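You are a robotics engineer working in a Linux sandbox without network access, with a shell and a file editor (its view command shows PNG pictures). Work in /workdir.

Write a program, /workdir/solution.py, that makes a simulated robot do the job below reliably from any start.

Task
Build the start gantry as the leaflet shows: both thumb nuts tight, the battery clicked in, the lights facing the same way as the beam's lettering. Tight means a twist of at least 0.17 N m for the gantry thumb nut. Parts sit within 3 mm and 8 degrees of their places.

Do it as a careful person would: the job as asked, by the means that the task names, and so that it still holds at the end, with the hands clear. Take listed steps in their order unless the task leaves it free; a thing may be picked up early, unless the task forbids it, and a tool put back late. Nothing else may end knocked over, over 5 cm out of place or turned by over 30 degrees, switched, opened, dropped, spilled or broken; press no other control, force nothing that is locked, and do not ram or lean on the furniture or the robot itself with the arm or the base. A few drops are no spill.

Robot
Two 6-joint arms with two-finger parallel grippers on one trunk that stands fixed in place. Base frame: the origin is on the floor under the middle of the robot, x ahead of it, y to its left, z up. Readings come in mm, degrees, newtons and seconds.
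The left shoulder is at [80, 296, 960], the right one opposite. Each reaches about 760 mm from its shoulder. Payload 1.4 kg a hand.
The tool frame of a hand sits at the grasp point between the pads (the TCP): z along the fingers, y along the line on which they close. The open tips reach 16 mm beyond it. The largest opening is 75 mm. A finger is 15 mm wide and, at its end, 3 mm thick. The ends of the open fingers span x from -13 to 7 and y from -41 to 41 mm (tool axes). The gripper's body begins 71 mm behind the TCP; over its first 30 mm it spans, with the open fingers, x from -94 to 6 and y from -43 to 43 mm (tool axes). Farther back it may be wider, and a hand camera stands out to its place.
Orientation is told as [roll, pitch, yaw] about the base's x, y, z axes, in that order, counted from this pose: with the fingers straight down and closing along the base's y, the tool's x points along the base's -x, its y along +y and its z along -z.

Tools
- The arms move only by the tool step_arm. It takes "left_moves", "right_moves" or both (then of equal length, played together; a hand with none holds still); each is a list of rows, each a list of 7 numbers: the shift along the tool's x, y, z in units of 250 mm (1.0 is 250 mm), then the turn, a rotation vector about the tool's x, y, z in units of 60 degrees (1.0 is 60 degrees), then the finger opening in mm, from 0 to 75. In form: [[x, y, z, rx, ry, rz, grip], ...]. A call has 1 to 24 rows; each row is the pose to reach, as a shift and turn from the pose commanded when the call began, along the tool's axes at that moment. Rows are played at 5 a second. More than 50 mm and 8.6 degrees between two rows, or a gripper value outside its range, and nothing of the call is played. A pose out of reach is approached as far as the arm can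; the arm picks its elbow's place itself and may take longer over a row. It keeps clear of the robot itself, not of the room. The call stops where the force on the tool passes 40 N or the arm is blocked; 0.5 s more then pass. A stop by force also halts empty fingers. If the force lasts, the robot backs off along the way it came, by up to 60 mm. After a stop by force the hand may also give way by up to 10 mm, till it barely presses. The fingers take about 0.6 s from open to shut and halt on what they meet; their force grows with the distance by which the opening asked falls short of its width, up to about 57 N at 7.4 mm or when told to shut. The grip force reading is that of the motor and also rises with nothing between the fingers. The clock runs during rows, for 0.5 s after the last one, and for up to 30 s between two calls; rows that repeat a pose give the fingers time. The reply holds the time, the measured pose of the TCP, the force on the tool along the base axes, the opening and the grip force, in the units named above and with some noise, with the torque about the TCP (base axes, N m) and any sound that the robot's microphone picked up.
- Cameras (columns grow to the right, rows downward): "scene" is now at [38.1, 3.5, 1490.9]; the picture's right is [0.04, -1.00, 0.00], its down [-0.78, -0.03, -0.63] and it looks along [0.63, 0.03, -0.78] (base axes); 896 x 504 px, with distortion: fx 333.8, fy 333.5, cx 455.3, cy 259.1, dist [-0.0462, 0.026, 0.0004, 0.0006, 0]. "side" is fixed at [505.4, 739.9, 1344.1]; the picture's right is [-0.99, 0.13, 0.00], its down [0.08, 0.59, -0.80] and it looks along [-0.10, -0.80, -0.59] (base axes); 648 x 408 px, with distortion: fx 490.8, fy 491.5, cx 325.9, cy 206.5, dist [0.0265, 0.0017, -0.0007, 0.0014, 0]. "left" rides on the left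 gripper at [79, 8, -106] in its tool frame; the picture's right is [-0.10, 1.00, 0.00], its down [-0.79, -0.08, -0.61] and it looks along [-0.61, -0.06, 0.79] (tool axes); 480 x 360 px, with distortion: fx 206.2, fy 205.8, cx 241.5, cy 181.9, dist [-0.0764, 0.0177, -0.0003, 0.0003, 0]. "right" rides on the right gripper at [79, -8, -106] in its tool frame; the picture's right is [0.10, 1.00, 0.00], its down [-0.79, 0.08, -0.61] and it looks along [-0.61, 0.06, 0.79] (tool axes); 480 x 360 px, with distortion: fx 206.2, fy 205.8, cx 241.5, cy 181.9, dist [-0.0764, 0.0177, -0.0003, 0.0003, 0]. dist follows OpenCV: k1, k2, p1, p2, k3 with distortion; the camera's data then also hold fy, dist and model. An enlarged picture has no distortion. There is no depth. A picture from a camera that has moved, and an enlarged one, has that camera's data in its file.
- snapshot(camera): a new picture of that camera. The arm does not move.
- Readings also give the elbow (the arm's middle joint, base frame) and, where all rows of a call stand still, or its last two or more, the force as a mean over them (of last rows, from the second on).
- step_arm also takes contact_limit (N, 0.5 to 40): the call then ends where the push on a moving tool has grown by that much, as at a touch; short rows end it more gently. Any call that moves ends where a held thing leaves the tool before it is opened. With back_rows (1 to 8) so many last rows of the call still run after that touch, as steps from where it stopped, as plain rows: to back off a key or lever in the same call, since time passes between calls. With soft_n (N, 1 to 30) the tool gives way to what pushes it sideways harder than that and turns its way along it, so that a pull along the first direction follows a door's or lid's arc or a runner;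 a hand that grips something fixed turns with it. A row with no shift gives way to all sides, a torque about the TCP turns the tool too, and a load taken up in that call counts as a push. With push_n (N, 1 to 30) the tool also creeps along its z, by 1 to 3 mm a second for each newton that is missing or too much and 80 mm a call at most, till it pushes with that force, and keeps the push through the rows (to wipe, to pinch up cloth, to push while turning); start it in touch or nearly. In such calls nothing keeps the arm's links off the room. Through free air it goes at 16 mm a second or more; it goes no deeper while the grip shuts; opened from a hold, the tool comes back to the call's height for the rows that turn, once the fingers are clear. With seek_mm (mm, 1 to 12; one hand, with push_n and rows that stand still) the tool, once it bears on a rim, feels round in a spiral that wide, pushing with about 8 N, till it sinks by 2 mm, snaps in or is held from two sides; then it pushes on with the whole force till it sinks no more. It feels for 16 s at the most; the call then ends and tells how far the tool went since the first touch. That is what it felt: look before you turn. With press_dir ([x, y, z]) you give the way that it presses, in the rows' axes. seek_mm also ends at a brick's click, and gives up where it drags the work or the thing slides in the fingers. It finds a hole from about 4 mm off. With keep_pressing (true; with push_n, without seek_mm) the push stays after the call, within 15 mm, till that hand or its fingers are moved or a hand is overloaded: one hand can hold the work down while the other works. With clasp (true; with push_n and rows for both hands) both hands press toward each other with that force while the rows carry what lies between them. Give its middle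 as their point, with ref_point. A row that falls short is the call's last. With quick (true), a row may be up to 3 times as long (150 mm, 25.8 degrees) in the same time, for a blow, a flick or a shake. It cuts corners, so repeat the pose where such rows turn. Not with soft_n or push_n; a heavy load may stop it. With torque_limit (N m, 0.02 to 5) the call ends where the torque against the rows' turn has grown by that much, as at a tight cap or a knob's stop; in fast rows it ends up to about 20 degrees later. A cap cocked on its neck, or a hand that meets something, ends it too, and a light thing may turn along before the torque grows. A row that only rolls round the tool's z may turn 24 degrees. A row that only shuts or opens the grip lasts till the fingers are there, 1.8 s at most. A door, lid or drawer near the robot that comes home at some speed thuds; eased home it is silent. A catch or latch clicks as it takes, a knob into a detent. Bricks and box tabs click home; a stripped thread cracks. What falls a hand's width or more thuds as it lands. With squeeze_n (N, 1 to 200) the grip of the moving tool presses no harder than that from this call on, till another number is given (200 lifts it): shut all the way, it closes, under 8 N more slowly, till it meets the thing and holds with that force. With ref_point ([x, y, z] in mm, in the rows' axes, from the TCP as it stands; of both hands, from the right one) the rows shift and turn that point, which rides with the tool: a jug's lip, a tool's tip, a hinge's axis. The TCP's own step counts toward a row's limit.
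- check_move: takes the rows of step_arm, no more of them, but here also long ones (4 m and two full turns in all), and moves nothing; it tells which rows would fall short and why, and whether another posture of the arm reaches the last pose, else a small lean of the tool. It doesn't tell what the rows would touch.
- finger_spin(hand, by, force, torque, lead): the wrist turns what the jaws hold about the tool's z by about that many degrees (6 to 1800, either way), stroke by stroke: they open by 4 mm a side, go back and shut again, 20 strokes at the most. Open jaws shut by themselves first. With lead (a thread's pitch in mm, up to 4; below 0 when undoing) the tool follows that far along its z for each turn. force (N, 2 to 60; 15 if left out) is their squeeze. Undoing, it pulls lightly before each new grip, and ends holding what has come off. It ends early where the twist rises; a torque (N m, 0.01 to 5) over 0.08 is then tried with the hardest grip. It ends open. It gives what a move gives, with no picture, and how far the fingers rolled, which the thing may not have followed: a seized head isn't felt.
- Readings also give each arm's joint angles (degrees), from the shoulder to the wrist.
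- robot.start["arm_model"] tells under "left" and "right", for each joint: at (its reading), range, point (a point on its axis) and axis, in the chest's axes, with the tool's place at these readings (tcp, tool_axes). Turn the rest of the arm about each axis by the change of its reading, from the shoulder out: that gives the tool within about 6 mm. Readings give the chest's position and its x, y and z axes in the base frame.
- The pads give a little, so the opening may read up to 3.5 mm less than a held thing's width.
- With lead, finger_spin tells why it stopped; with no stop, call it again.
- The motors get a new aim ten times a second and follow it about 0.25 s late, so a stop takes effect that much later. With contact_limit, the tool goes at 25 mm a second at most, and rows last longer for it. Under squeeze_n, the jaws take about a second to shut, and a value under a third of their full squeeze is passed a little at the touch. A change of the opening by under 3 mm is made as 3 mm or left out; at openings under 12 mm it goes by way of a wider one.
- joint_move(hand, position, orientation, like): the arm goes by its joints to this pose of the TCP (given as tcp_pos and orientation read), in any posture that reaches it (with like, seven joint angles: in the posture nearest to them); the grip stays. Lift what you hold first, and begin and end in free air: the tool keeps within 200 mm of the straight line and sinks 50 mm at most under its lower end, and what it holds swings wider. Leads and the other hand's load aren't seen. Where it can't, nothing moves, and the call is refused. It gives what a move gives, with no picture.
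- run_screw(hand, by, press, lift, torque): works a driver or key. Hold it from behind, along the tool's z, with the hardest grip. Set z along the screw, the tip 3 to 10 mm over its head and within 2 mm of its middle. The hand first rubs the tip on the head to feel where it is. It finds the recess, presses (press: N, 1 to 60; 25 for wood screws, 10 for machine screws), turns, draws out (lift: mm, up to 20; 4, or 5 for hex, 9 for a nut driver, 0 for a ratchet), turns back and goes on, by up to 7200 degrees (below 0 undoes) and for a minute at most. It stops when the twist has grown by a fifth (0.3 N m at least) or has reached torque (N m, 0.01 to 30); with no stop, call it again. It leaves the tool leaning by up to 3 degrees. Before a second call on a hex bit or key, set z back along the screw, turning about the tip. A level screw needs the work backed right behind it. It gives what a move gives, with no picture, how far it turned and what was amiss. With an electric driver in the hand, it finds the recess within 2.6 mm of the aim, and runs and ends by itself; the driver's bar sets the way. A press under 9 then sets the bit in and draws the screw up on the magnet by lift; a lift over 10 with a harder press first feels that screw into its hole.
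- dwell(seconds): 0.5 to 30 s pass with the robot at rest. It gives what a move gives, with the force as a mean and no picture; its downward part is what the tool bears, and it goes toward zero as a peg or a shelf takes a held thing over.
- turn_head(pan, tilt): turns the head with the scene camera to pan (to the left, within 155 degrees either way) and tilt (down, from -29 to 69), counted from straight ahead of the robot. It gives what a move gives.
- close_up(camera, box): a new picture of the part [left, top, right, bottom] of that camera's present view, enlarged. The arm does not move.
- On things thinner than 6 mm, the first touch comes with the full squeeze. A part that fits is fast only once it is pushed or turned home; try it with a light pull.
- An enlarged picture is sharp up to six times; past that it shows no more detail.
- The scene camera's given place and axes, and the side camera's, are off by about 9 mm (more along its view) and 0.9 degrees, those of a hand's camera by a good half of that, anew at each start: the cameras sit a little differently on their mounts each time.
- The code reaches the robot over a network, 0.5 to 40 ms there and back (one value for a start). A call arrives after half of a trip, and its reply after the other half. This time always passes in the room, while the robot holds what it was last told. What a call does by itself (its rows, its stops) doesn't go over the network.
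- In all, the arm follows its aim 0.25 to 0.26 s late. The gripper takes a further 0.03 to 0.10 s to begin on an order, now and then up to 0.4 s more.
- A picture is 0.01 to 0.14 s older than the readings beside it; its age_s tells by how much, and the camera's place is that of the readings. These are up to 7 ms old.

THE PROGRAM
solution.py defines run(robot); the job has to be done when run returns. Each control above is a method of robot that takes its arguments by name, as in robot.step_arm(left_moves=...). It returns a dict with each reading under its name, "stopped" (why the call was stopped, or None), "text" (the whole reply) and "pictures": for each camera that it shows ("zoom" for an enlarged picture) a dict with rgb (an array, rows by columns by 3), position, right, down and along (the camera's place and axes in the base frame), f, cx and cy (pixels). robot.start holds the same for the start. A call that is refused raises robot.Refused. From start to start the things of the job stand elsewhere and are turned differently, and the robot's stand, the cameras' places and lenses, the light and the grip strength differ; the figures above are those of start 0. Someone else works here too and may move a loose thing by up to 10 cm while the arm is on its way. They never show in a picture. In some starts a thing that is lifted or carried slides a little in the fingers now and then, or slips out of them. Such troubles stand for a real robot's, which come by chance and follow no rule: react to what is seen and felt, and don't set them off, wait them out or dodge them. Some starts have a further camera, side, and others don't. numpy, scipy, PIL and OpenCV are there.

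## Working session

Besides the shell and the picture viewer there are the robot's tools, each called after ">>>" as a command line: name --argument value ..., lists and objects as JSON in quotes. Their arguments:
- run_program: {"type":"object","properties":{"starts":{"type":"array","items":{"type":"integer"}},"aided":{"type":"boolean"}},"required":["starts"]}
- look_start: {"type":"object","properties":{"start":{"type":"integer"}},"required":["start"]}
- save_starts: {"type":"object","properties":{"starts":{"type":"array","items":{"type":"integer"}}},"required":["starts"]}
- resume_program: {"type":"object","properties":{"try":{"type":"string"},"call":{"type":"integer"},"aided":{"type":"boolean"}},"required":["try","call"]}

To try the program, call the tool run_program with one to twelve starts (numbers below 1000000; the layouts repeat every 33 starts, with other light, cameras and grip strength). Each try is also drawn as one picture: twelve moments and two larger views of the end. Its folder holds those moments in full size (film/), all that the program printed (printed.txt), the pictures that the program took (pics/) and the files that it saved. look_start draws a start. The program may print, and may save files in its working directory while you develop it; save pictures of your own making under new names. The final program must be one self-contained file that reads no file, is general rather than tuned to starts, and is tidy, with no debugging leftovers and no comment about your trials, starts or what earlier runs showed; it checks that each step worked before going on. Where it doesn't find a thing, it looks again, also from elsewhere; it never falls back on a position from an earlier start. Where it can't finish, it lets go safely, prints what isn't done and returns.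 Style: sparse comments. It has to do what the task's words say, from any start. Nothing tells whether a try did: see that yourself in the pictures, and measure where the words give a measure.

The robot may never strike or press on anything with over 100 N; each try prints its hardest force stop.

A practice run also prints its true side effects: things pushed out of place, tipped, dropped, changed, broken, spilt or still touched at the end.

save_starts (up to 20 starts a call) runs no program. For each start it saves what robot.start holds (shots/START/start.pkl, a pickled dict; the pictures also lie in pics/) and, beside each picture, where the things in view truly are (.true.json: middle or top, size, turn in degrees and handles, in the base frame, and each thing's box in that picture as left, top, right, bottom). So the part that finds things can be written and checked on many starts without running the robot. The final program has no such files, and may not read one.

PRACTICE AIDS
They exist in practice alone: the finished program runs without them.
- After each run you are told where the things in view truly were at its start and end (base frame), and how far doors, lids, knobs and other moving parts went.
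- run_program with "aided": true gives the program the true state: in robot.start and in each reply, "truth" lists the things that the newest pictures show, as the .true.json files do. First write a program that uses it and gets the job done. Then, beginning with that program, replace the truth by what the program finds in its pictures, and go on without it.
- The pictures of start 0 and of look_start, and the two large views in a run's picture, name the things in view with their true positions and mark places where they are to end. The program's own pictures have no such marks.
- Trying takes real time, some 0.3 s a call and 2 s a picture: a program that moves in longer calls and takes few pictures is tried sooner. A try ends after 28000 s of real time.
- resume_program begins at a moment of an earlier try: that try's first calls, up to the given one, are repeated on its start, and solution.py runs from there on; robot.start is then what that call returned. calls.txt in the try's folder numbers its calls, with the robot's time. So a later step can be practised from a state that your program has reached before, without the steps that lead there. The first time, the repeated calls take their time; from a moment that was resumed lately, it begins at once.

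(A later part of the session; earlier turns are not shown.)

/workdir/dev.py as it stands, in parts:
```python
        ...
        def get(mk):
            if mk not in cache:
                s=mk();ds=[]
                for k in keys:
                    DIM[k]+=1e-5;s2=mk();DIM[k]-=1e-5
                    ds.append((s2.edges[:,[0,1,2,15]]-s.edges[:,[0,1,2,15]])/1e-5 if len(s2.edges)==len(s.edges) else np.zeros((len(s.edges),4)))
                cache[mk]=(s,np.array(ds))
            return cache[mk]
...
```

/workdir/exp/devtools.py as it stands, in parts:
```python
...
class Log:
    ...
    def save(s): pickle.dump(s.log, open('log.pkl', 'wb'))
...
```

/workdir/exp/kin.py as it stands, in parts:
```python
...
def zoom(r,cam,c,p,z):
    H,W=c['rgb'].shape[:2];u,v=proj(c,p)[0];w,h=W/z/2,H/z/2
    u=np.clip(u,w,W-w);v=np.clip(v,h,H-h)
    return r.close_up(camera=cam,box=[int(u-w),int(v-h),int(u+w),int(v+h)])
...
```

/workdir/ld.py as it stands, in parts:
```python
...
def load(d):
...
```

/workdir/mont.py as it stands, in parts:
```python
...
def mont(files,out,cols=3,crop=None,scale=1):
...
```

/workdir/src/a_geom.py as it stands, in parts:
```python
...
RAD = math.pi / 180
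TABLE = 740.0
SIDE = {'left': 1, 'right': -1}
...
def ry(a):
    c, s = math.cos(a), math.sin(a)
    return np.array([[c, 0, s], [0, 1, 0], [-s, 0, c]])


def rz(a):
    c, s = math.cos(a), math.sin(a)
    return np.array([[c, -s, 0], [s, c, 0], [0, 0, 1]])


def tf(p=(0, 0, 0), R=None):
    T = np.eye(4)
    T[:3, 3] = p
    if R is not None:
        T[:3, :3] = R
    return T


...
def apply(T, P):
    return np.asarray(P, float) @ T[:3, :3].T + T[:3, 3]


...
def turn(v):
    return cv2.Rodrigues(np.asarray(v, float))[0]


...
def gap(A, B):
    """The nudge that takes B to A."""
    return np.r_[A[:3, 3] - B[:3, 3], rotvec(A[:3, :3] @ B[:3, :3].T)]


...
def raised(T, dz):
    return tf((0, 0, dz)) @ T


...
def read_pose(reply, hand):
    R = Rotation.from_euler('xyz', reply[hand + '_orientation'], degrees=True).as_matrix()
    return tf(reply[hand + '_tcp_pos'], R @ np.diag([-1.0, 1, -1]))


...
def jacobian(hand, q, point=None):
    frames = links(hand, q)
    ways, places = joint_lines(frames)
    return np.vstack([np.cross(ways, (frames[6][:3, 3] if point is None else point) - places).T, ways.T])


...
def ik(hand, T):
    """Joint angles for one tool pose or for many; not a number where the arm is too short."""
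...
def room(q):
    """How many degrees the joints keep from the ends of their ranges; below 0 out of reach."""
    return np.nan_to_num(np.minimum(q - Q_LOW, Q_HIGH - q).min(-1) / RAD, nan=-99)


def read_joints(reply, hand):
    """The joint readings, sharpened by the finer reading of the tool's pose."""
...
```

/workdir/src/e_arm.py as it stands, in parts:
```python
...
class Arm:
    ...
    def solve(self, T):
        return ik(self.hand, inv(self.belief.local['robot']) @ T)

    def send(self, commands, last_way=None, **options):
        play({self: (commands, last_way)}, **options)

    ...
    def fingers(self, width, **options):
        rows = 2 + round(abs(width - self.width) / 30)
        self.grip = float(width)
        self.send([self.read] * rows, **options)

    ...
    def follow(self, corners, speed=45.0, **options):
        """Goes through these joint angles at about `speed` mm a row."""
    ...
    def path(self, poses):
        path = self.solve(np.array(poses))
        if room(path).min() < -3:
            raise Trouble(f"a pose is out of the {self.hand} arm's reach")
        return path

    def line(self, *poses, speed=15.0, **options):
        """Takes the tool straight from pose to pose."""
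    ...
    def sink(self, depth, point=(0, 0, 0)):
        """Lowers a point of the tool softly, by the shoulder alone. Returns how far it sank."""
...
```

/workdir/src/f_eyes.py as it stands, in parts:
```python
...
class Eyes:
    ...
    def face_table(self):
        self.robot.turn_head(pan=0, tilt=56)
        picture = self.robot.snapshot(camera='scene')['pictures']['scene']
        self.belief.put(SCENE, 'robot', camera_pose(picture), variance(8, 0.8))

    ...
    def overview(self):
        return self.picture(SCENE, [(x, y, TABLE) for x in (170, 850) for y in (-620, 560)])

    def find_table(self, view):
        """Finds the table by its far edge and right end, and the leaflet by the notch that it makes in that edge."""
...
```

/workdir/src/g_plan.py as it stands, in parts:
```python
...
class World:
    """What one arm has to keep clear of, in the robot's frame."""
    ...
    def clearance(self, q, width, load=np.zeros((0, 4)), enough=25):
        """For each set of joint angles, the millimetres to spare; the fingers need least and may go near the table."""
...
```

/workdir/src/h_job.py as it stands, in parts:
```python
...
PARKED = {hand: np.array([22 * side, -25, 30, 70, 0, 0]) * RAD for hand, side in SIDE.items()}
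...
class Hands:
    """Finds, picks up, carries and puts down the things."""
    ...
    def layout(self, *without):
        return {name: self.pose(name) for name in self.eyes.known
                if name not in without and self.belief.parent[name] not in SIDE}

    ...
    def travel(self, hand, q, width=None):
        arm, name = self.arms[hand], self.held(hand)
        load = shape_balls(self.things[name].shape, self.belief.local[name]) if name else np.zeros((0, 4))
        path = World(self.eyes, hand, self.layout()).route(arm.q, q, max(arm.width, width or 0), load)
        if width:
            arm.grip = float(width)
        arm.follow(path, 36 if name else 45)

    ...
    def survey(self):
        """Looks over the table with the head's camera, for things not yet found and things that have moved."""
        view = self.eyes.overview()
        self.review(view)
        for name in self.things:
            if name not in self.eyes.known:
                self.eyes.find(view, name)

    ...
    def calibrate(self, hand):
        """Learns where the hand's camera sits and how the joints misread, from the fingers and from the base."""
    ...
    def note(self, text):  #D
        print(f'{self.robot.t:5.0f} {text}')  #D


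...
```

```bash
cd /workdir && cat exp/e8.py exp/devtools.py build.py; cat runs/013_start31/log.txt | tail -60; ls runs/013_start31
```

```text
def rod_thing():
    s = Shape(1e3, 1e3); s.prism(ring(3, 8), 0, ROD_TOP, ANY)
    return Thing(s.done(), ANY, (0,0,0), 1, [], [(1, (-3, -2, 100), (3, 2, 158), [(0, 0, 146)])], spins(24))
def run(robot):
    r = Log(robot); j = Hands(r); b = j.belief; t0 = time.process_time()
    try:
        for h, a in j.arms.items(): a.follow([PARKED[h]])
        j.eyes.face_table(); j.eyes.find_table(j.eyes.overview()); j.survey(); j.note(str(j.eyes.known))
        for h in SIDE: j.calibrate(h); j.note(f'cal {b.errors[h][0]/RAD} {b.local[h+" camera"][:3,3]}')
        j.park('right'); j.survey()
        if j.pose('base')[1, 0] < 0: b.relabel('base', spins(2)[1])
        B = j.pose('base'); goal = tf((B[0,3]-65, B[1,3], TABLE), rz(90*RAD)); j.note(f'base {B[:3,3]} {heading(B)/RAD:.1f}')
        rod = rod_thing(); gr = Grasps(rod); W = j.worlds(j.layout('base')); Gs = {}
        for h in SIDE:
            tw = tf((ROD_X*SIDE[h], 0, 0)) @ rod.twins
            c = gr.table(W[h], B @ tw, 50) + gr.table(W[h], goal @ tw, 50) + gr.costs
            k, g = np.unravel_index(c.argmin(), c.shape); Gs[h] = tw[k] @ gr.poses[g]; j.note(f'{h} cost {c.min():.1f}')
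            j.approach(h, 'base', Gs[h], 22)
        for h, a in j.arms.items(): a.fingers(0); a.fingers(0); j.note(f'w {a.width} f {a.reply[h+"_contact_force"]}')
        B = j.pose('base'); Gs = {h: inv(B) @ a.pose for h, a in j.arms.items()}
        def carry(poses): play({a: a.commands(a.path([T @ Gs[h] for T in poses])) for h, a in j.arms.items()}); j.note(' '.join(f'{h} {gap(a.pose, poses[-1]@Gs[h])/SC} {a.reply[h+"_contact_force"]}' for h, a in j.arms.items()))
        carry([raised(B, z) for z in (5, 10, 15, 20)])
        r.snapshot(camera='scene')
        carry([raised(nudged(B, gap(goal, B)*k/6), 20) for k in range(1, 7)])
        carry([raised(goal, z) for z in (14, 8, 4, 1, -1)])
        for h, a in j.arms.items(): a.fingers(22)
        b.put('base', None, goal, variance((4,4,.3),(.2,.2,2)))
        for h in SIDE: j.withdraw(h); j.look(h, 'base')
        j.note(f'base {gap(j.pose("base"), goal)/SC}')
        for h in SIDE: j.park(h)
    except Exception: print(traceback.format_exc())
    r.save(); print('cpu', time.process_time() - t0)


import pickle, time, sys, traceback
class Log:
    def __init__(s, robot):
        s.r = robot; s.log = []; s.start = robot.start; s.Refused = robot.Refused; s.t = 0; s.n = 0; s.add('start', {}, robot.start)
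    def add(s, n, k, r):
        d = {a: b for a, b in r.items() if a != 'pictures'}
        d['pics'] = {c: {a: b for a, b in p.items() if a != 'rgb'} for c, p in r.get('pictures', {}).items()}
        s.t = r.get('t', s.t); s.log.append((n, k, d))
    def save(s): pickle.dump(s.log, open('log.pkl', 'wb'))
    def __getattr__(s, n):
        def f(**k):
            r = getattr(s.r, n)(**k); s.add(n, k, r); return r
        return f
np.set_printoptions(precision=2, suppress=True, linewidth=200)
SC = np.array([1, 1, 1, RAD, RAD, RAD])
def _trace(self, views, name, best, blockers, tried=()):
    view = views[0]; im = np.clip(view.image[..., ::-1], 0, 255).astype(np.uint8).copy()
    shape = table_shape() if name == 'table' else self.shape(name)
    e = seen_edges(view, shape, best.pose, blockers, .5)
    if e is not None:
        for (u, v), k in zip(e['uv'], edge_terms(view, e, best.pose, .2)[3]): cv2.circle(im, (int(u*16), int(v*16)), 10, (0,255,0) if k > .5 else (255,0,255), -1, cv2.LINE_AA, 4)
    n = len(self.robot.log); off = gap(best.pose, self.belief.pose(name)) / SC if name in self.known + list(SIDE) else np.zeros(6)
    text = f'{n} t{self.robot.t:.0f} {view.camera[:5]} {name} b{best.backed:.2f} c{best.coloured:.2f} L{best.length:.0f}'
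    cv2.putText(im, text, (2, 13), 0, .45, (0,0,255), 1); cv2.putText(im, str(off.round(1)), (2, 28), 0, .45, (0,0,255), 1)
    self.k = getattr(self, 'k', 0) + 1
    cv2.imwrite(f'f{self.k:03d}_{name.replace(" ", "")}.jpg', im, [cv2.IMWRITE_JPEG_QUALITY, 85])
    open('log.txt', 'a').write(f'      f{self.k:03d} {text} {off.round(1)}{" id" if tried else ""}\n')
def _note(self, text):
    open('log.txt', 'a').write(f'{self.robot.t:5.0f} [{len(self.robot.log)}] {text}\n')
if 'Eyes' in globals(): Eyes.trace = _trace
if 'Hands' in globals(): Hands.note = _note
import sys,re,glob,json,os
"""build.py [extra files]: dev build. build.py final: the tidy program."""
src=''.join(open(f).read() for f in sorted(glob.glob('/workdir/src/*.py')))
src=re.sub(r"D\('\w+', *(-?[\w.]+)\)",r'\1',src)
if sys.argv[1:]==['final']:
    src=''.join(l for l in src.splitlines(True) if not l.rstrip().endswith('#D'))
else:
    src+=open('/workdir/exp/devtools.py').read()+''.join(open(f).read() for f in sys.argv[1:])
open('/workdir/solution.py','w').write(src);compile(src,'solution.py','exec');print(src.count('\n'),'lines')
      f001 6 t7 scene table b0.62 c0.44 L1938 [0. 0. 0. 0. 0. 0.]
      f002 7 t7 scene leaflet b0.89 c0.86 L566 [0. 0. 0. 0. 0. 0.] id
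      f003 9 t7 scene base b0.87 c0.84 L2617 [0. 0. 0. 0. 0. 0.] id
      f004 10 t7 scene beam b0.80 c0.80 L964 [0. 0. 0. 0. 0. 0.] id
      f005 11 t7 scene rack b0.86 c0.93 L891 [0. 0. 0. 0. 0. 0.] id
      f006 12 t7 scene battery b0.79 c0.48 L237 [0. 0. 0. 0. 0. 0.] id
      f007 13 t7 scene flag b0.78 c0.77 L182 [0. 0. 0. 0. 0. 0.] id
      f008 14 t7 scene red light b0.80 c0.78 L188 [0. 0. 0. 0. 0. 0.] id
      f009 15 t7 scene yellow light b0.83 c0.90 L133 [0. 0. 0. 0. 0. 0.] id
      f010 16 t7 scene green light b0.70 c0.77 L285 [0. 0. 0. 0. 0. 0.] id
      f011 17 t7 scene tower 1 b0.86 c0.98 L259 [0. 0. 0. 0. 0. 0.] id
      f012 18 t7 scene tower 2 b0.83 c0.69 L262 [0. 0. 0. 0. 0. 0.] id
      f013 19 t7 scene nut 1 b0.76 c0.94 L158 [0. 0. 0. 0. 0. 0.] id
      f014 20 t7 scene nut 2 b0.76 c0.95 L159 [0. 0. 0. 0. 0. 0.] id
    7 [20] ['leaflet', 'base', 'beam', 'rack', 'battery', 'flag', 'red light', 'yellow light', 'green light', 'tower 1', 'tower 2', 'nut 1', 'nut 2']
      f015 22 t16 left  left b0.84 c0.60 L192 [-7.8 -0.  -1.5  0.2  0.2 -0.2]
      f016 23 t16 left  base b0.84 c0.69 L2378 [ -7.7  10.9 -19.1   1.4   3.5  -0.1]
      f017 26 t23 left  left b0.77 c0.37 L200 [ 0.1  0.  -0.1  0.   0.1 -0.1]
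      f018 27 t23 left  base b0.83 c0.80 L2200 [ 3.2 -0.8  4.6 -0.4 -0.   0.4]
      f019 29 t26 left  left b0.87 c0.81 L199 [ 0.   0.1  0.   0.1  0.  -0.1]
      f020 30 t26 left  base b0.88 c0.84 L1758 [-2.5  1.7 -1.   0.4  0.1 -0.8]
   26 [30] cal [-0.37 -0.5   0.77 -2.97 -0.08  0.36] [  73.2     3.85 -104.14]
      f021 33 t35 right right b0.84 c0.58 L205 [ 6.7 -5.1 -1.6 -0.1  0.3 -0.1]
      f022 34 t35 right base b0.82 c0.60 L2304 [-20.5  -8.3 -17.6   0.    6.1  -2. ]
      f023 36 t38 right right b0.79 c0.35 L207 [-0.  -0.  -0.2  0.1 -0.1  0.2]
      f024 37 t38 right base b0.84 c0.80 L2317 [-0.9  2.8  2.4  0.2 -0.5  0.1]
      f025 40 t45 right right b0.76 c0.27 L206 [ 0.1  0.  -0.1 -0.  -0.   0.1]
      f026 41 t45 right base b0.87 c0.75 L1683 [ 3.  -1.4  1.4 -0.1 -0.4 -0.1]
   45 [41] cal [ 0.64 -1.29 -0.08 -2.82 -1.15 -3.  ] [  82.86    0.05 -106.69]
   50 [43] base [468.64  46.75 740.25] 103.2
   50 [43] left cost 1.4
      f027 47 t56 left  base b0.83 c0.83 L2384 [-1.6 -0.4 -1.3 -0.   0.2 -0.4]
      f028 49 t58 left  base b0.83 c0.82 L2319 [ 0.2 -0.3 -0.8  0.   0.1 -0. ]
   60 [51] right cost 1.4
      f029 55 t66 right base b0.82 c0.83 L2388 [-0.3  0.9 -0.   0.2  0.2  0.4]
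      f030 57 t68 right base b0.84 c0.83 L2369 [ 0.2 -0.1 -0.3 -0.1  0.1 -0. ]
   73 [62] w 5.6 f [-0.6, -0.6, 0.8]
   75 [64] w 5.7 f [-1.9, -0.6, 0.0]
   77 [65] left [ -7.77  -0.06 -14.87   0.13   2.85  -0.38] [2.3, -0.7, -4.9] right [ -8.71  -2.02 -15.95  -0.6    2.76   0.12] [0.8, 1.0, -3.9]
   79 [67] left [-11.1    1.82 -13.48   0.8    3.26   0.34] [-0.4, -0.8, -6.1] right [ -7.82   1.18 -14.35   0.01   3.05   0.84] [1.9, 1.1, -4.7]
   82 [68] left [-9.78  3.04  1.97  0.8   2.53  0.23] [-1.1, 0.4, 6.9] right [-6.41  1.91  2.26  0.29  1.79  0.8 ] [-2.2, 0.2, 4.9]
      f031 72 t86 left  base b0.83 c0.80 L2254 [-14.    4.5  -0.6  -0.1   0.3   0.5]
      f032 74 t88 right base b0.84 c0.83 L2401 [-2.3 -0.7 -0.6  0.   0.2  0.3]
   88 [74] base [-12.3    4.24  -0.02  -0.08   0.19   0.69]
calls.txt
f001_table.jpg
f002_leaflet.jpg
f003_base.jpg
f004_beam.jpg
f005_rack.jpg
f006_battery.jpg
f007_flag.jpg
f008_redlight.jpg
f009_yellowlight.jpg
f010_greenlight.jpg
f011_tower1.jpg
f012_tower2.jpg
f013_nut1.jpg
f014_nut2.jpg
f015_left.jpg
f016_base.jpg
f017_left.jpg
f018_base.jpg
f019_left.jpg
f020_base.jpg
f021_right.jpg
f022_base.jpg
f023_right.jpg
f024_base.jpg
f025_right.jpg
f026_base.jpg
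f027_base.jpg
f028_base.jpg
f029_base.jpg
f030_base.jpg
f031_base.jpg
f032_base.jpg
film
film.png
log.pkl
log.txt
pics
printed.txt
solution.py
```

View /workdir/runs/013_start31/film.png

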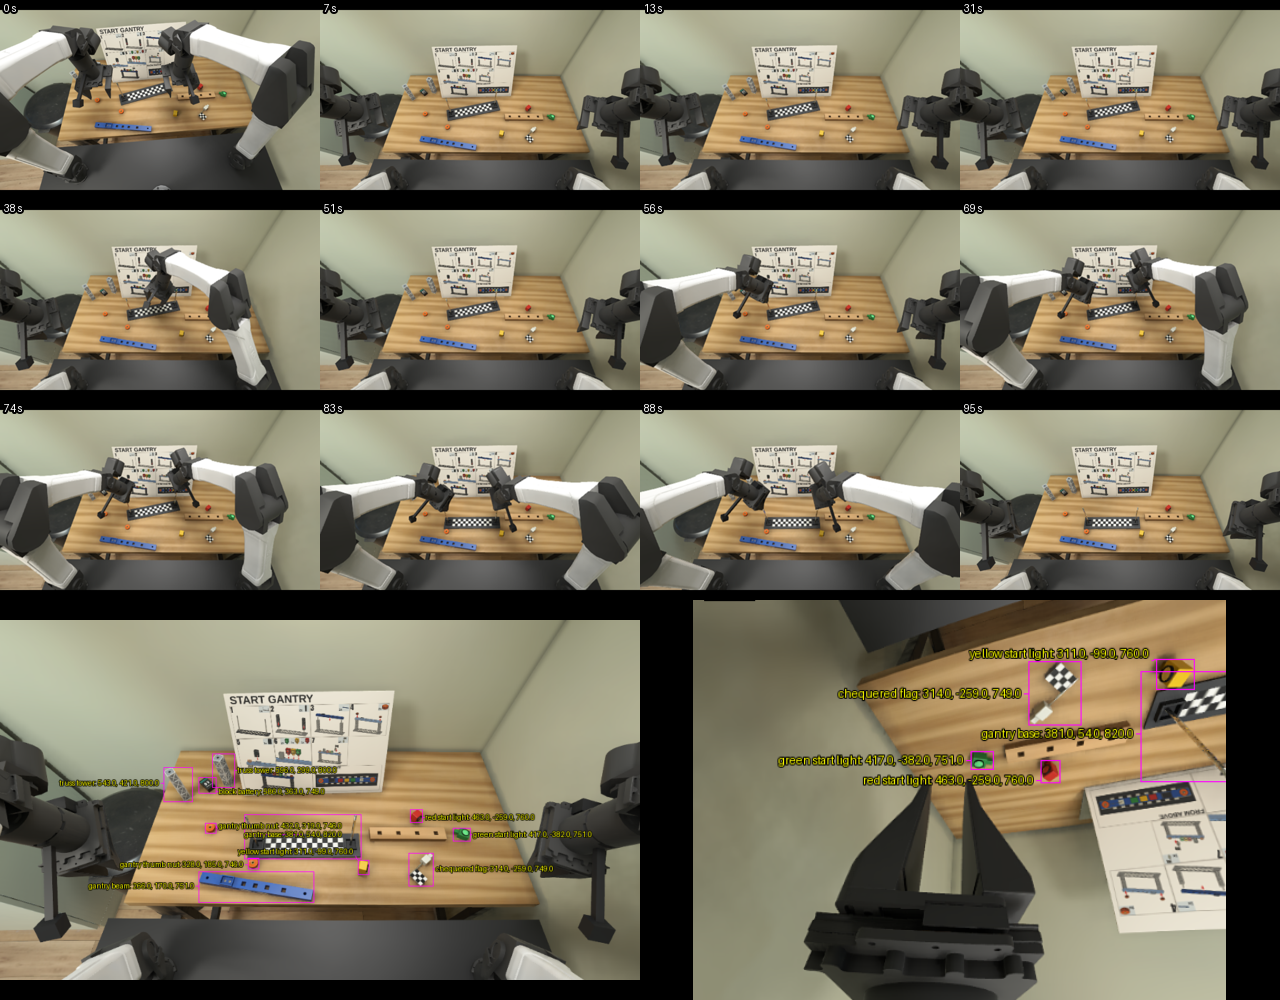

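```bash
cd /workdir && cat t16.py dev.py mock.py mont.py ld.py; ls v | head -50; ls start0/pics; cat runs/013_start31/printed.txt
```

```text
# offline planning test on true layouts
from mock import *
things=all_things();t0=time.time();GR={}
for n,t in things.items():
    if t.pinches: GR[n]=GR.get(n[:-1]+'1') or (GR.get('red light') if 'light' in n else None) or Grasps(t)
print({n:len(g.poses) for n,g in GR.items()},round(time.time()-t0,1))
PARK=lambda h:np.array([22*SIDE[h],-25,30,70,0,0])*RAD
class FA:
    def __init__(s,h): s.hand=h;s.q=PARK(h);s.width=75
class FE:
    def __init__(s,th,table):
        s.belief=Belief();s.arms={h:FA(h) for h in SIDE};s.known=[];s.belief.put('table',None,table,np.eye(6))
        for n,T in th.items(): s.belief.put(n,None,T,np.eye(6));s.known.append(n)
    def shape(s,n): return things[n].shape
def layout(s):
    f=f'v/layout{s}.pkl'
    if not os.path.exists(f):
        d=glob.glob(f'runs/01[12]_start{s}')[0];r=Mock(d);b=Belief();A={h:Arm(r,b,h) for h in SIDE};e=Eyes(r,b,A,things);e.face_table();v=e.overview();e.find_table(v)
        for n in things: n in e.known or e.find(v,n)
        pickle.dump(({n:b.pose(n) for n in e.known},b.pose('table')),open(f,'wb'))
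    return pickle.load(open(f,'rb'))
def desc(T): return f"tilt{math.degrees(math.acos(np.clip(-T[2,2],-1,1))):.0f}"
if __name__=='__main__':
  for s in sys.argv[1:]:
    e=FE(*layout(s));b=e.belief;B=b.pose('base');out=[]
    if apply(B,(100,0,0))[1]<B[1,3]: B=B@tf(R=rz(math.pi))
    BM=B@tf((0,0,125));Bm=b.pose('beam');BM=BM if BM[:2,0]@Bm[:2,0]>0 else BM@tf(R=rz(math.pi))
    seq=[('tower 1',B@tf((-125,0,5)),165),('tower 2',B@tf((125,0,5)),165),('beam',BM,45),('nut 1',B@tf((-125,0,157)),12),('nut 2',B@tf((125,0,157)),12),('battery',BM@tf((-72,0,16)),20)]+[(c+' light',BM@tf((x,0,4)),25) for c,x in LIGHT_X.items()]+[('flag',BM@tf((72,0,4)),25)]
    for n,G,rise in seq:
        t0=time.time();txt='';th=things[n]
        goals=G@(spins(2) if n=='battery' else th.twins)
        for k in range(4):
            W={h:World(e,h,[n]) for h in SIDE}
            P=np.array([(x,y) for x in range(300,520,30) for y in range(-240,241,40)],float);P3=lifted(P,750)
            free=np.min([block_distance(P3,T,hf) for _,_,_,bl in W['left'].things for T,hf in bl],axis=0);sp=[];sc=np.minimum(free,110)-abs(P[:,1])*.1
            while len(sp)<8 and sc.max()>25: i=sc.argmax();sp.append(P[i]);sc[np.linalg.norm(P-P[i],axis=1)<70]=0
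            m=plan(W,th,GR[n],b.pose(n),goals,rise,sp)
            if m is None: txt+='FAIL';break
            txt+=f"{m.hand[0]}{desc(b.pose(n)@m.twin@GR[n].poses[m.grasp])[4:]}({m.cost:.1f})"
            if m.stop is None: break
            txt+='>';b.local[n]=m.stop
        b.local[n]=G if 'nut' not in n else raised(G,-16);out.append(f'{n[:3]}:{txt}'+(f'[{time.time()-t0:.0f}s]' if time.time()-t0>1.5 else ''))
    print(s,B[:2,3].round(),' '.join(out),flush=True)
import pickle,glob,os,sys,json,time
DIM={}
def D(n,v): return DIM.setdefault(n,v)
for f in sorted(glob.glob('/workdir/src/*.py')): exec(compile(open(f).read(),f,'exec'))
from ld import load
from mont import mont
np.set_printoptions(precision=2,suppress=True,linewidth=200)
def campose(c):
    U,_,V=np.linalg.svd(np.array([c['right'],c['down'],c['along']]).T);return tf(c['position'],U@V)
def mkview(r,pose=None):
    c=dict(r['cam']);c['rgb']=cv2.imread(r['file'])[...,::-1].copy()
    if 'dist' in c:
        K=np.array([[c['f'],0,c['cx']],[0,c['fy'],c['cy']],[0,0,1]]);K2=K.copy();K2[1,1]=c['f'];c['rgb']=cv2.undistort(c['rgb'],K,np.array(c['dist'],float),None,K2)
    return View(c,campose(c) if pose is None else pose,(195,158,104))
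def draw(view,items,up=1,blockers=(),crop=None):
    im=np.clip(view.image[...,::-1],0,255).astype(np.uint8).copy()
    if up!=1: im=cv2.resize(im,None,fx=up,fy=up,interpolation=cv2.INTER_CUBIC)
    al=[]
    for shape,T in items:
        e=seen_edges(view,shape,T,blockers,.5)
        if e is None: continue
        b=edge_terms(view,e,T,.2)[3]
        for (u,v),k in zip((e['uv']+.5)*up-.5,b): cv2.circle(im,(int(u*16),int(v*16)),14,(0,255,0) if k>.5 else (255,0,255),-1,cv2.LINE_AA,4)
        al.append(e['uv']*up)
    if crop and al:
        al=np.vstack(al);c=(al.min(0)+al.max(0))/2;x=int(np.clip(c[0]-crop[0]/2,0,max(0,im.shape[1]-crop[0])));y=int(np.clip(c[1]-crop[1]/2,0,max(0,im.shape[0]-crop[1])));im=im[y:y+crop[1],x:x+crop[0]]
    return im
def shapes():
    return {'gantry base':base_shape(),'gantry beam':beam_shape(),'truss tower':tower_shape(),'gantry thumb nut':nut_shape(),'block battery':battery_shape(),'red start light':light_shape(RED),'yellow start light':light_shape(YELLOW),'green start light':light_shape(GREEN),'chequered flag':flag_shape()}
def nearest_truth(r,th,name):
    v=campose(r['cam']);c=r['cam'];best=None
    for t in th:
        if t['name']==name:
            d=(t['centre']-v[:3,3])@v[:3,:3];e=np.hypot(d[0]/d[2]*c['f']+c['cx']-(448 if c['position'][2]>1400 else 240),d[1]/d[2]*c['f']+c['cy']-(252 if c['position'][2]>1400 else 180))
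            if best is None or e<best[0]: best=(e,t)
    return best[1]
SC=np.array([1,1,1,RAD,RAD,RAD])
def spread(a,b): return np.linalg.inv(variance(a,b))
def dimfit(obs,keys,iters=4,widths=(1.2,.8,.5,.3,.2,.2),prior=1.0):
    """obs: list of dicts(views=[(view,maker)],T,belief,expected); makers build shapes from DIM."""
    d0=np.array([DIM[k] for k in keys],float);n=len(keys)
    for w in widths:
      for it in range(2):
        cache={}
        def get(mk):
            if mk not in cache:
                s=mk();ds=[]
                for k in keys:
                    DIM[k]+=1e-5;s2=mk();DIM[k]-=1e-5
                    ds.append((s2.edges[:,[0,1,2,15]]-s.edges[:,[0,1,2,15]])/1e-5 if len(s2.edges)==len(s.edges) else np.zeros((len(s.edges),4)))
                cache[mk]=(s,np.array(ds))
            return cache[mk]
        A=np.eye(n)/prior**2;b=(d0-np.array([DIM[k] for k in keys]))/prior**2;keep=[]
        for o in obs:
            H=np.zeros((6+n,6+n));g=np.zeros(6+n);T=o['T'];bs=[]
            for v,mk in o['views']:
                s,ds=get(mk);e=seen_edges(v,s,T,o.get('blockers',()),2.5*w)
                if e is None: continue
                idx,bulge=LAST;r,J,wt,bk=edge_terms(v,e,T,w);bs.append(np.average(bk,weights=e['weight']))
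                dP=(ds[:,idx,:3]+ds[:,idx,3:]*bulge)@T[:3,:3].T
                J=np.c_[J,(dP*J[:,:3]).sum(2).T];H+=(J.T*wt)@J;g+=(J.T*wt)@r
            o['b']=np.mean(bs) if bs else 0
            H[:6,:6]+=o['belief'];g[:6]+=o['belief']@gap(o['expected'],T);Hi=np.linalg.inv(H[:6,:6])
            A+=H[6:,6:]-H[6:,:6]@Hi@H[:6,6:];b+=g[6:]-H[6:,:6]@Hi@g[:6];keep.append((Hi,H[:6,6:],g[:6]))
        dd=np.linalg.solve(A,b)
        for k,x in zip(keys,dd): DIM[k]+=x
        for o,(Hi,B,g) in zip(obs,keep): o['T']=nudged(o['T'],Hi@(g-B@dd))
    print('  '.join(f'{k} {DIM[k]:.2f}({s:.2f})' for k,s in zip(keys,np.sqrt(np.diag(np.linalg.inv(A))))),'| backed',np.array([o['b'] for o in obs]))
from dev import *
class Mock:
    """scene camera from the stitched 5x tiles of a 011/012 run"""
    Refused=Exception
    def __init__(s,d):
        log=load(d);s.log=log;s.snap=[r for n,k,r in log if n=='snapshot'][0];s.truth=s.snap['truth']
        s.start=dict(log[0][2]);s.start.update({k:v for k,v in s.snap['last'].items() if k.startswith(('left','right'))})
        for h in SIDE: s.start[h+'_tcp_pos0']=0
        s.start['pictures']={c:dict(p,rgb=np.zeros((504,896,3) if c=='scene' else (360,480,3),np.uint8)) for c,p in log[0][2]['pics'].items()}
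        s.tiles=[(r['cam'],cv2.imread(r['file'])[...,::-1]) for n,k,r in log if n=='close_up' and k['camera']=='scene'];s.n=0
        s.wide=cv2.imread(s.snap['file'])[...,::-1]
    def turn_head(s,**k): return {}
    def snapshot(s,camera): return {'pictures':{'scene':s.snap['cam']}}
    def close_up(s,camera,box):
        s.n+=1;c=s.snap['cam'];K=np.array([[c['f'],0,c['cx']],[0,c['fy'],c['cy']],[0,0,1]]);dist=np.array(c['dist'],float)
        p=cv2.undistortPoints(np.array(box,float).reshape(2,1,2),K,dist).reshape(2,2);f=896/(p[1,0]-p[0,0]);m=p.mean(0);cx,cy=448-m[0]*f,252-m[1]*f
        g=np.stack(np.meshgrid((np.arange(896)-cx)/f,(np.arange(504)-cy)/f),-1);r2=(g**2).sum(-1,keepdims=True)
        out=sample(np.ascontiguousarray(s.wide),g*(1+dist[0]*r2+dist[1]*r2**2)*(c['f'],c['fy'])+(c['cx'],c['cy']))
        for t,im in s.tiles:
            uv=g*t['f']+(t['cx'],t['cy']);ok=((uv>0)&(uv<(895,503))).all(-1)
            if ok.any(): out[ok]=sample(cv2.GaussianBlur(im,(0,0),.4*t['f']/f) if t['f']>1.5*f else np.ascontiguousarray(im),uv)[ok]
        return {'pictures':{'zoom':dict(rgb=out,f=f,cx=cx,cy=cy)}}
TN={'base':'gantry base','beam':'gantry beam','tower':'truss tower','nut':'gantry thumb nut','battery':'block battery','red':'red start light','yellow':'yellow start light','green':'green start light','flag':'chequered flag'}
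def truth_of(th,name,p):
    c=[t for t in th if t['name']==TN.get(name.split()[0])]
    return min(c,key=lambda t:np.linalg.norm(np.array(t['centre'])-p)) if c else None
import cv2,sys,numpy as np
def mont(files,out,cols=3,crop=None,scale=1):
    ims=[]
    for f in files:
        im=cv2.imread(f) if isinstance(f,str) else f
        if crop: im=im[crop[1]:crop[3],crop[0]:crop[2]]
        if scale!=1: im=cv2.resize(im,None,fx=scale,fy=scale,interpolation=cv2.INTER_AREA if scale<1 else cv2.INTER_CUBIC)
        im=im.copy()
        if isinstance(f,str): cv2.putText(im,f[-40:],(2,12),0,0.4,(0,0,255),1)
        ims.append(im)
    h=max(i.shape[0] for i in ims);w=max(i.shape[1] for i in ims)
    rows=(len(ims)+cols-1)//cols
    M=np.zeros((rows*h,cols*w,3),np.uint8)
    for k,i in enumerate(ims): M[k//cols*h:k//cols*h+i.shape[0],k%cols*w:k%cols*w+i.shape[1]]=i
    cv2.imwrite(out,M)
if __name__=='__main__':
    cols=int(sys.argv[1]); scale=float(sys.argv[2])
    mont(sys.argv[3:],'v/m.png',cols,None,scale)
import pickle,glob,cv2,numpy as np,os
def load(d):
    log=pickle.load(open(d+'/log.pkl','rb'))
    fs=[f for f in sorted(glob.glob(d+'/pics/*.png'),key=lambda f:int(os.path.basename(f).split('_')[0])) if not os.path.basename(f).startswith('000')]
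    k=0;last=None
    for i,(n,a,r) in enumerate(log):
        if 'left_tcp_pos' in r:last=r
        r['last']=last
        if i and r['pics']:
            r['file']=fs[k];k+=1;r['cam']=list(r['pics'].values())[0]
    return log
basefits.pkl
basefits8.pkl
fits.pkl
layout1.pkl
layout10.pkl
layout11.pkl
layout12.pkl
layout13.pkl
layout14.pkl
layout18.pkl
layout2.pkl
layout20.pkl
layout24.pkl
layout27.pkl
layout3.pkl
layout31.pkl
layout6.pkl
m.png
prof
survey.pkl
t8.txt
000_left.json
000_left.png
000_right.json
000_right.png
000_scene.json
000_scene.png
000_side.json
000_side.png
cpu 9.421750117
```

```bash
cd /workdir && ls runs/ | tr '\n' ' '; ls runs/001*/pics | head -30; ls pics | head
```

```text
001_start0 004_start0 005_start0 006_start0 007_start12 007_start31 008_start0 008_start21 009_start0 009_start21 010_start0 010_start12 010_start21 010_start31 011_start1 011_start2 012_start10 012_start11 012_start12 012_start13 012_start14 012_start18 012_start20 012_start24 012_start27 012_start3 012_start31 012_start6 013_start27 013_start31 000_left.json
000_left.png
000_right.json
000_right.png
000_scene.json
000_scene.png
000_side.json
000_side.png
001_zoom.json
001_zoom.png
002_zoom.json
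002_zoom.png
003_zoom.json
003_zoom.png
004_zoom.json
004_zoom.png
005_zoom.json
005_zoom.png
006_zoom.json
006_zoom.png
007_zoom.json
007_zoom.png
008_zoom.json
008_zoom.png
009_zoom.json
009_zoom.png
```

```bash
cd /workdir && python3 -c "
from mont import mont
import glob
f=sorted(glob.glob('runs/001_start0/pics/*zoom.png'))
print(len(f))
mont(f[:12],'v/m.png',4,None,0.35)"
```

```text
9
```

View /workdir/v/m.png

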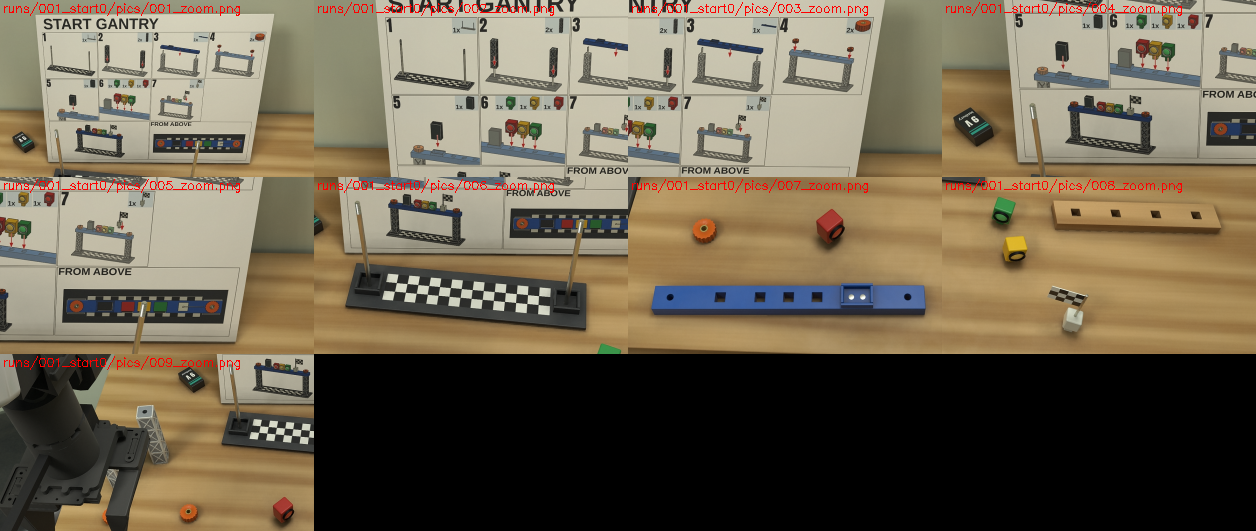

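```bash
cd /workdir && python3 -c "
from mont import mont
mont(['runs/001_start0/pics/004_zoom.png','runs/001_start0/pics/005_zoom.png'],'v/m.png',1,None,1.3)"
```

```text
(no output)
```

View /workdir/v/m.png

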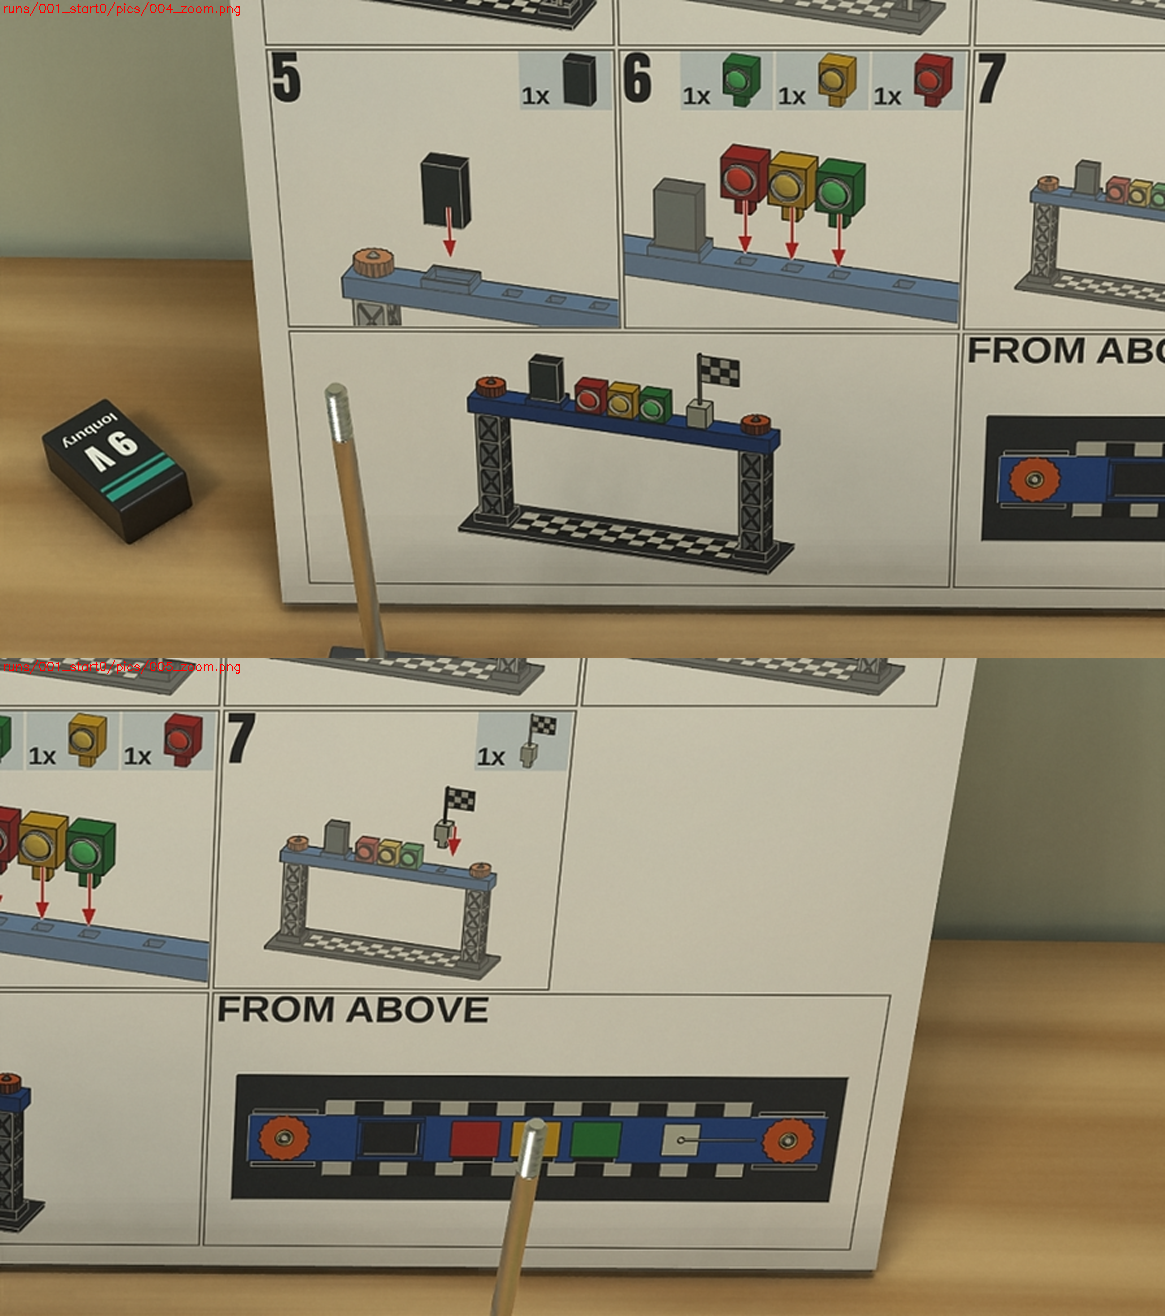

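```bash
cd /workdir && cat > t18.py <<'E'
# joint stiffness from the force reading against (aim - reading)
from dev import *
X={h:[] for h in SIDE}
for d in sorted(glob.glob('runs/00[89]_*')+glob.glob('runs/01[03]_*')):
    log=load(d);aim={h:read_pose(log[0][2],h) for h in SIDE}
    for n,k,r in log[1:]:
        if n=='joint_move':
            h=k['hand'];aim[h]=read_pose({h+'_orientation':k['orientation'],h+'_tcp_pos':k['position']},h)
        if n!='step_arm': continue
        for h in SIDE:
            if h+'_moves' in k:
                m=np.array(k[h+'_moves'][-1]);aim[h]=aim[h]@tf(m[:3]*250,turn(m[3:6]*60*RAD))
                if r['stopped']: aim[h]=read_pose(r,h);continue
                q=read_joints(r,h);qa=ik(h,aim[h]);J=jacobian(h,q);J[:3]/=1000
                tau=J.T@np.r_[r[h+'_contact_force'],r[h+'_moment']]
                if np.isfinite(qa).all() and abs(qa-q).max()<.2: X[h].append(np.r_[qa-q,tau])
for h in SIDE:
    A=np.array(X[h]);print(h,len(A))
    for j in range(6):
        p=np.polyfit(A[:,j],A[:,6+j],1);print(j+1,p.round(2),'res',np.std(A[:,6+j]-np.polyval(p,A[:,j])).round(3),'spread deg',(A[:,j].std()/RAD).round(2))
E
python3 t18.py; python3 - <<'E'
import json,glob
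for s in range(33):
    t=json.load(open(glob.glob(f'/workdir/shots/{s}/pics/000_scene.true.json')[0]))
    t=t if isinstance(t,list) else t.get('things',t)
    b=[x for x in t if x['name']=='gantry base']
    print(s,[(round(x['centre'][0]),round(x['centre'][1]),x.get('turn') or x.get('yaw')) for x in b],end='; ')
print(b)
E
```

```text
0 [(612, 8, 85.0)]; 1 [(579, 66, 80.0)]; 2 [(486, 32, -88.0)]; 3 [(616, 41, 87.0)]; 4 [(499, 63, -88.0)]; 5 [(537, 24, -78.0)]; 6 [(518, -63, -96.0)]; 7 [(452, 15, -88.0)]; 8 [(460, -30, -90.0)]; 9 [(462, 33, -86.0)]; 10 [(463, 5, -90.0)]; 11 [(549, 85, -93.0)]; 12 [(492, 30, -85.0)]; 13 [(480, 41, -91.0)]; 14 [(561, 17, 76.0)]; 15 [(503, -50, 83.0)]; 16 [(494, 16, -87.0)]; 17 [(460, 7, -93.0)]; 18 [(422, -16, -86.0)]; 19 [(482, 141, -107.0)]; 20 [(386, -65, -88.0)]; 21 [(612, -7, -81.0)]; 22 [(495, 96, -105.0)]; 23 [(557, 39, -82.0)]; 24 [(546, -39, -89.0)]; 25 [(432, 70, -110.0)]; 26 [(480, 80, -89.0)]; 27 [(484, 37, -80.0)]; 28 [(435, 18, -92.0)]; 29 [(428, -52, -80.0)]; 30 [(528, -74, -74.0)]; 31 [(461, 50, -76.0)]; 32 [(524, 148, 73.0)]; [{'name': 'gantry base', 'centre': [524.0, 148.0, 820.0], 'size': [300.0, 70.0, 159.0], 'yaw': 73.0, 'tilt': 0, 'foot_top_z': [740.0, 899.0], 'box': [404, 236, 530, 346]}]Traceback (most recent call last):
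  File "/workdir/t18.py", line 5, in <module>
    log=load(d);aim={h:read_pose(log[0][2],h) for h in SIDE}
  File "/workdir/ld.py", line 3, in load
    log=pickle.load(open(d+'/log.pkl','rb'))
                    ~~~~^^^^^^^^^^^^^^^^^^^
FileNotFoundError: [Errno 2] No such file or directory: 'runs/009_start0/log.pkl'
```

```bash
cd /workdir && sed -i 's/^    log=load(d);aim/    if not os.path.exists(d+"\/log.pkl"): continue\n    log=load(d);aim/' t18.py && python3 t18.py; python3 - <<'E'
from ld import load
l=load('/workdir/runs/013_start31')
print(l[64][2]['text']);print({k:v for k,v in l[64][2].items() if k not in('text','last','pics')}.keys())
E
```

```text
left 690
1 [-14.65  -0.02] res 0.316 spread deg 0.21
2 [9.31 0.07] res 0.478 spread deg 0.77
3 [-60.55   0.03] res 0.702 spread deg 0.65
4 [34.49  0.04] res 0.619 spread deg 0.61
5 [-2.25 -0.  ] res 0.109 spread deg 0.54
6 [-2.61 -0.01] res 0.091 spread deg 0.49
right 681
1 [-21.11   0.01] res 0.288 spread deg 0.22
2 [13.46  0.04] res 0.443 spread deg 0.75
3 [-78.24  -0.08] res 0.563 spread deg 0.61
4 [46.53  0.02] res 0.564 spread deg 0.56
5 [-2.95  0.01] res 0.109 spread deg 0.48
6 [-4.52 -0.  ] res 0.095 spread deg 0.57
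t: 77.0
left_tcp_pos: [424.6, 173.1, 882.1]
left_orientation: [-3.0, -25.1, -30.3]
left_contact_force: [2.3, -0.7, -4.9]
left_moment: [-0.09, -0.06, -0.04]
left_width: 5.6
left_finger_force: 51.6
left_joint angles: [16.9, 16.3, 0.0, 109.4, 30.4, 81.5, -12.2]
left_elbow: [150.3, 273.0, 1213.1]
right_tcp_pos: [481.4, -79.0, 880.8]
right_orientation: [3.7, -24.3, 23.9]
right_contact_force: [0.8, 1.0, -3.9]
right_moment: [0.1, 0.03, -0.01]
right_width: 5.7
right_finger_force: 50.6
right_joint angles: [26.5, 35.0, 0.0, 82.3, 38.3, 87.4, 2.4]
right_elbow: [212.8, -223.0, 1175.9]
left joints allow a turn about the tool's z of: [110.0, -130.0]
right joints allow a turn about the tool's z of: [120.0, -120.0]
chest position: [0.0, 0.0, 959.9]
chest axes: [[1.0, 0.0, -0.0001], [0.0, 1.0, 0.0], [0.0001, 0.0, 1.0]]
head pan, tilt: [0.0, 56.0]
dict_keys(['stopped', 't', 'left_tcp_pos', 'left_orientation', 'left_contact_force', 'left_moment', 'left_width', 'left_finger_force', 'left_joint angles', 'left_elbow', 'right_tcp_pos', 'right_orientation', 'right_contact_force', 'right_moment', 'right_width', 'right_finger_force', 'right_joint angles', 'right_elbow', "left joints allow a turn about the tool's z of", "right joints allow a turn about the tool's z of", 'chest position', 'chest axes', 'head pan, tilt'])
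```

```bash
cd /workdir && cat >> t18.py <<'E'
print()
for d in sorted(glob.glob('runs/00[5-9]_*')+glob.glob('runs/01[03]_*')):
    if not os.path.exists(d+"/log.pkl"): continue
    log=load(d);aim={h:read_pose(log[0][2],h) for h in SIDE};c=0
    for i,(n,k,r) in enumerate(log[1:]):
        if n=='joint_move':
            h=k['hand'];aim[h]=read_pose({h+'_orientation':k['orientation'],h+'_tcp_pos':k['position']},h)
        if n!='step_arm': continue
        for h in SIDE:
            if h+'_moves' in k:
                m=np.array(k[h+'_moves'][-1]);aim[h]=aim[h]@tf(m[:3]*250,turn(m[3:6]*60*RAD))
                if r['stopped']: aim[h]=read_pose(r,h);continue
                q=read_joints(r,h);qa=ik(h,aim[h]);J=jacobian(h,q);J[:3]/=1000
                F=np.r_[r[h+'_contact_force'],r[h+'_moment']]
                if (np.linalg.norm(F[:3])>11 or (d.endswith('013_start31') and i>62)) and c<8: c+=1;print(d[5:],i,h[0],(qa-q)/RAD,F,J.T@F)
E
python3 t18.py | tail -n +15 | head -50
```

```text
008_start0 17 l [-0.25  1.4  -1.3   1.02 -1.31 -0.73] [-10.1    2.    -4.3    0.11  -0.1   -0.06] [-1.76  1.39  2.31  2.19 -0.04  0.33]
008_start0 29 l [ 0.1  -1.85  0.3  -0.82  1.28 -1.03] [12.1  -1.2   2.7  -0.07  0.07 -0.04] [ 1.84 -1.1  -2.49 -2.54  0.13 -0.23]
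008_start0 163 l [ 0.3   1.27 -0.99  0.7  -0.88 -0.77] [-10.4   -3.    -2.7    0.09  -0.05   0.  ] [-1.03  1.36  2.74  2.35  0.08  0.18]
013_start31 63 l [ 0.06 -1.71 -0.59 -0.5   0.89  0.01] [ 2.3  -0.7  -4.9  -0.09 -0.06 -0.04] [-0.    1.52  0.55 -0.37  0.01  0.06]
013_start31 63 r [-0.09 -1.18 -1.04 -0.55 -0.79 -0.34] [ 0.8   1.   -3.9   0.1   0.03 -0.01] [ 0.23  1.67  0.83 -0.06  0.14  0.07]
013_start31 65 l [ 0.04 -1.29 -0.88 -1.07 -0.06  0.59] [-0.4  -0.8  -6.1   0.01 -0.06  0.05] [-0.26  1.94  1.72  0.29  0.02 -0.05]
013_start31 65 r [ 0.04 -1.66 -0.43 -0.43 -1.99 -0.03] [ 1.9   1.1  -4.7   0.22  0.06  0.05] [-0.01  1.52  0.58 -0.32  0.21  0.07]
013_start31 66 l [-0.12  0.4   0.8  -3.83 -0.15  0.14] [-1.1   0.4   6.9  -0.07  0.17 -0.01] [-0.01 -2.01 -1.4   0.06 -0.25 -0.1 ]
013_start31 66 r [-0.29  0.19  0.8  -2.3  -1.45 -0.13] [-2.2   0.2   4.9  -0.15  0.03 -0.06] [ 0.49 -1.6  -0.76  0.21  0.08  0.03]
013_start31 67 l [-0.03  0.01 -0.07  1.03 -0.01 -0.01] [ 0.5   0.1  -0.3   0.   -0.08  0.03] [ 0.12 -0.01 -0.15 -0.17  0.08  0.02]
013_start31 68 r [-0.1   0.05  0.03  0.66  0.37  0.01] [ 0.2   0.5   0.1  -0.02 -0.07  0.02] [ 0.14 -0.12 -0.23 -0.16  0.01 -0.02]
```

```bash
cd /workdir
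cat > exp/e9.py <<'E'
K0 = np.array([80, 80, 80, 10, 10, 10.])
def run(robot):
    r = Log(robot); j = Hands(r); b = j.belief; t0 = time.process_time()
    try:
        for h, a in j.arms.items(): a.follow([PARKED[h]])
        j.eyes.face_table(); j.eyes.find_table(j.eyes.overview()); j.survey()
        h = 'left'; a = j.arms[h]; j.calibrate(h)
        W = World(j.eyes, h, j.layout()); done = 0
        for lean, roll in ((0, 0), (0, 90), (25, 0), (20, -70), (0, -60)):
            poses = np.array([tf((x, y, TABLE + 22), rz(math.atan2(y - 300, x - 60)) @ ry(-lean*RAD) @ rz(roll*RAD) @ ry(math.pi)) for x in range(300, 520, 20) for y in range(40, 400, 20)])
            q = a.solve(poses); ok = room(q) > 8; c = np.zeros(len(q)); c[ok] = W.clearance(a.solve(raised(poses[ok], 12)), 50, enough=40)
            T = poses[c.argmax()]; j.travel(h, a.solve(raised(T, 40)), 30); a.fingers(0); a.line(T)
            for _ in range(4):
                if a.sink(5, (0,0,16)) < 2.5: break
            q0 = a.read; J = jacobian(h, a.q, apply(a.pose, (0,0,16)))[:3] / 1000; P0 = a.pose
            j.note(f'lean {lean} roll {roll} z {apply(a.pose,(0,0,16))[2]:.1f} lever {J[2]*1000}')
            for F in (5, 10, 15, 20, 10, 0):
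                a.send([q0 + J.T @ (0, 0, -F) / K0] * 4)
                j.note(f'  F{F} moved {(a.read-q0)/RAD} lag {(ik(h, a.aim)-a.read)/RAD} f {a.reply[h+"_contact_force"]} m {a.reply[h+"_moment"]} tcp {gap(a.pose,P0)[:3]}')
            a.line(raised(T, 40))
    except Exception: print(traceback.format_exc())
    r.save()
E
python3 build.py exp/e9.py
```

```text
1858 lines
```

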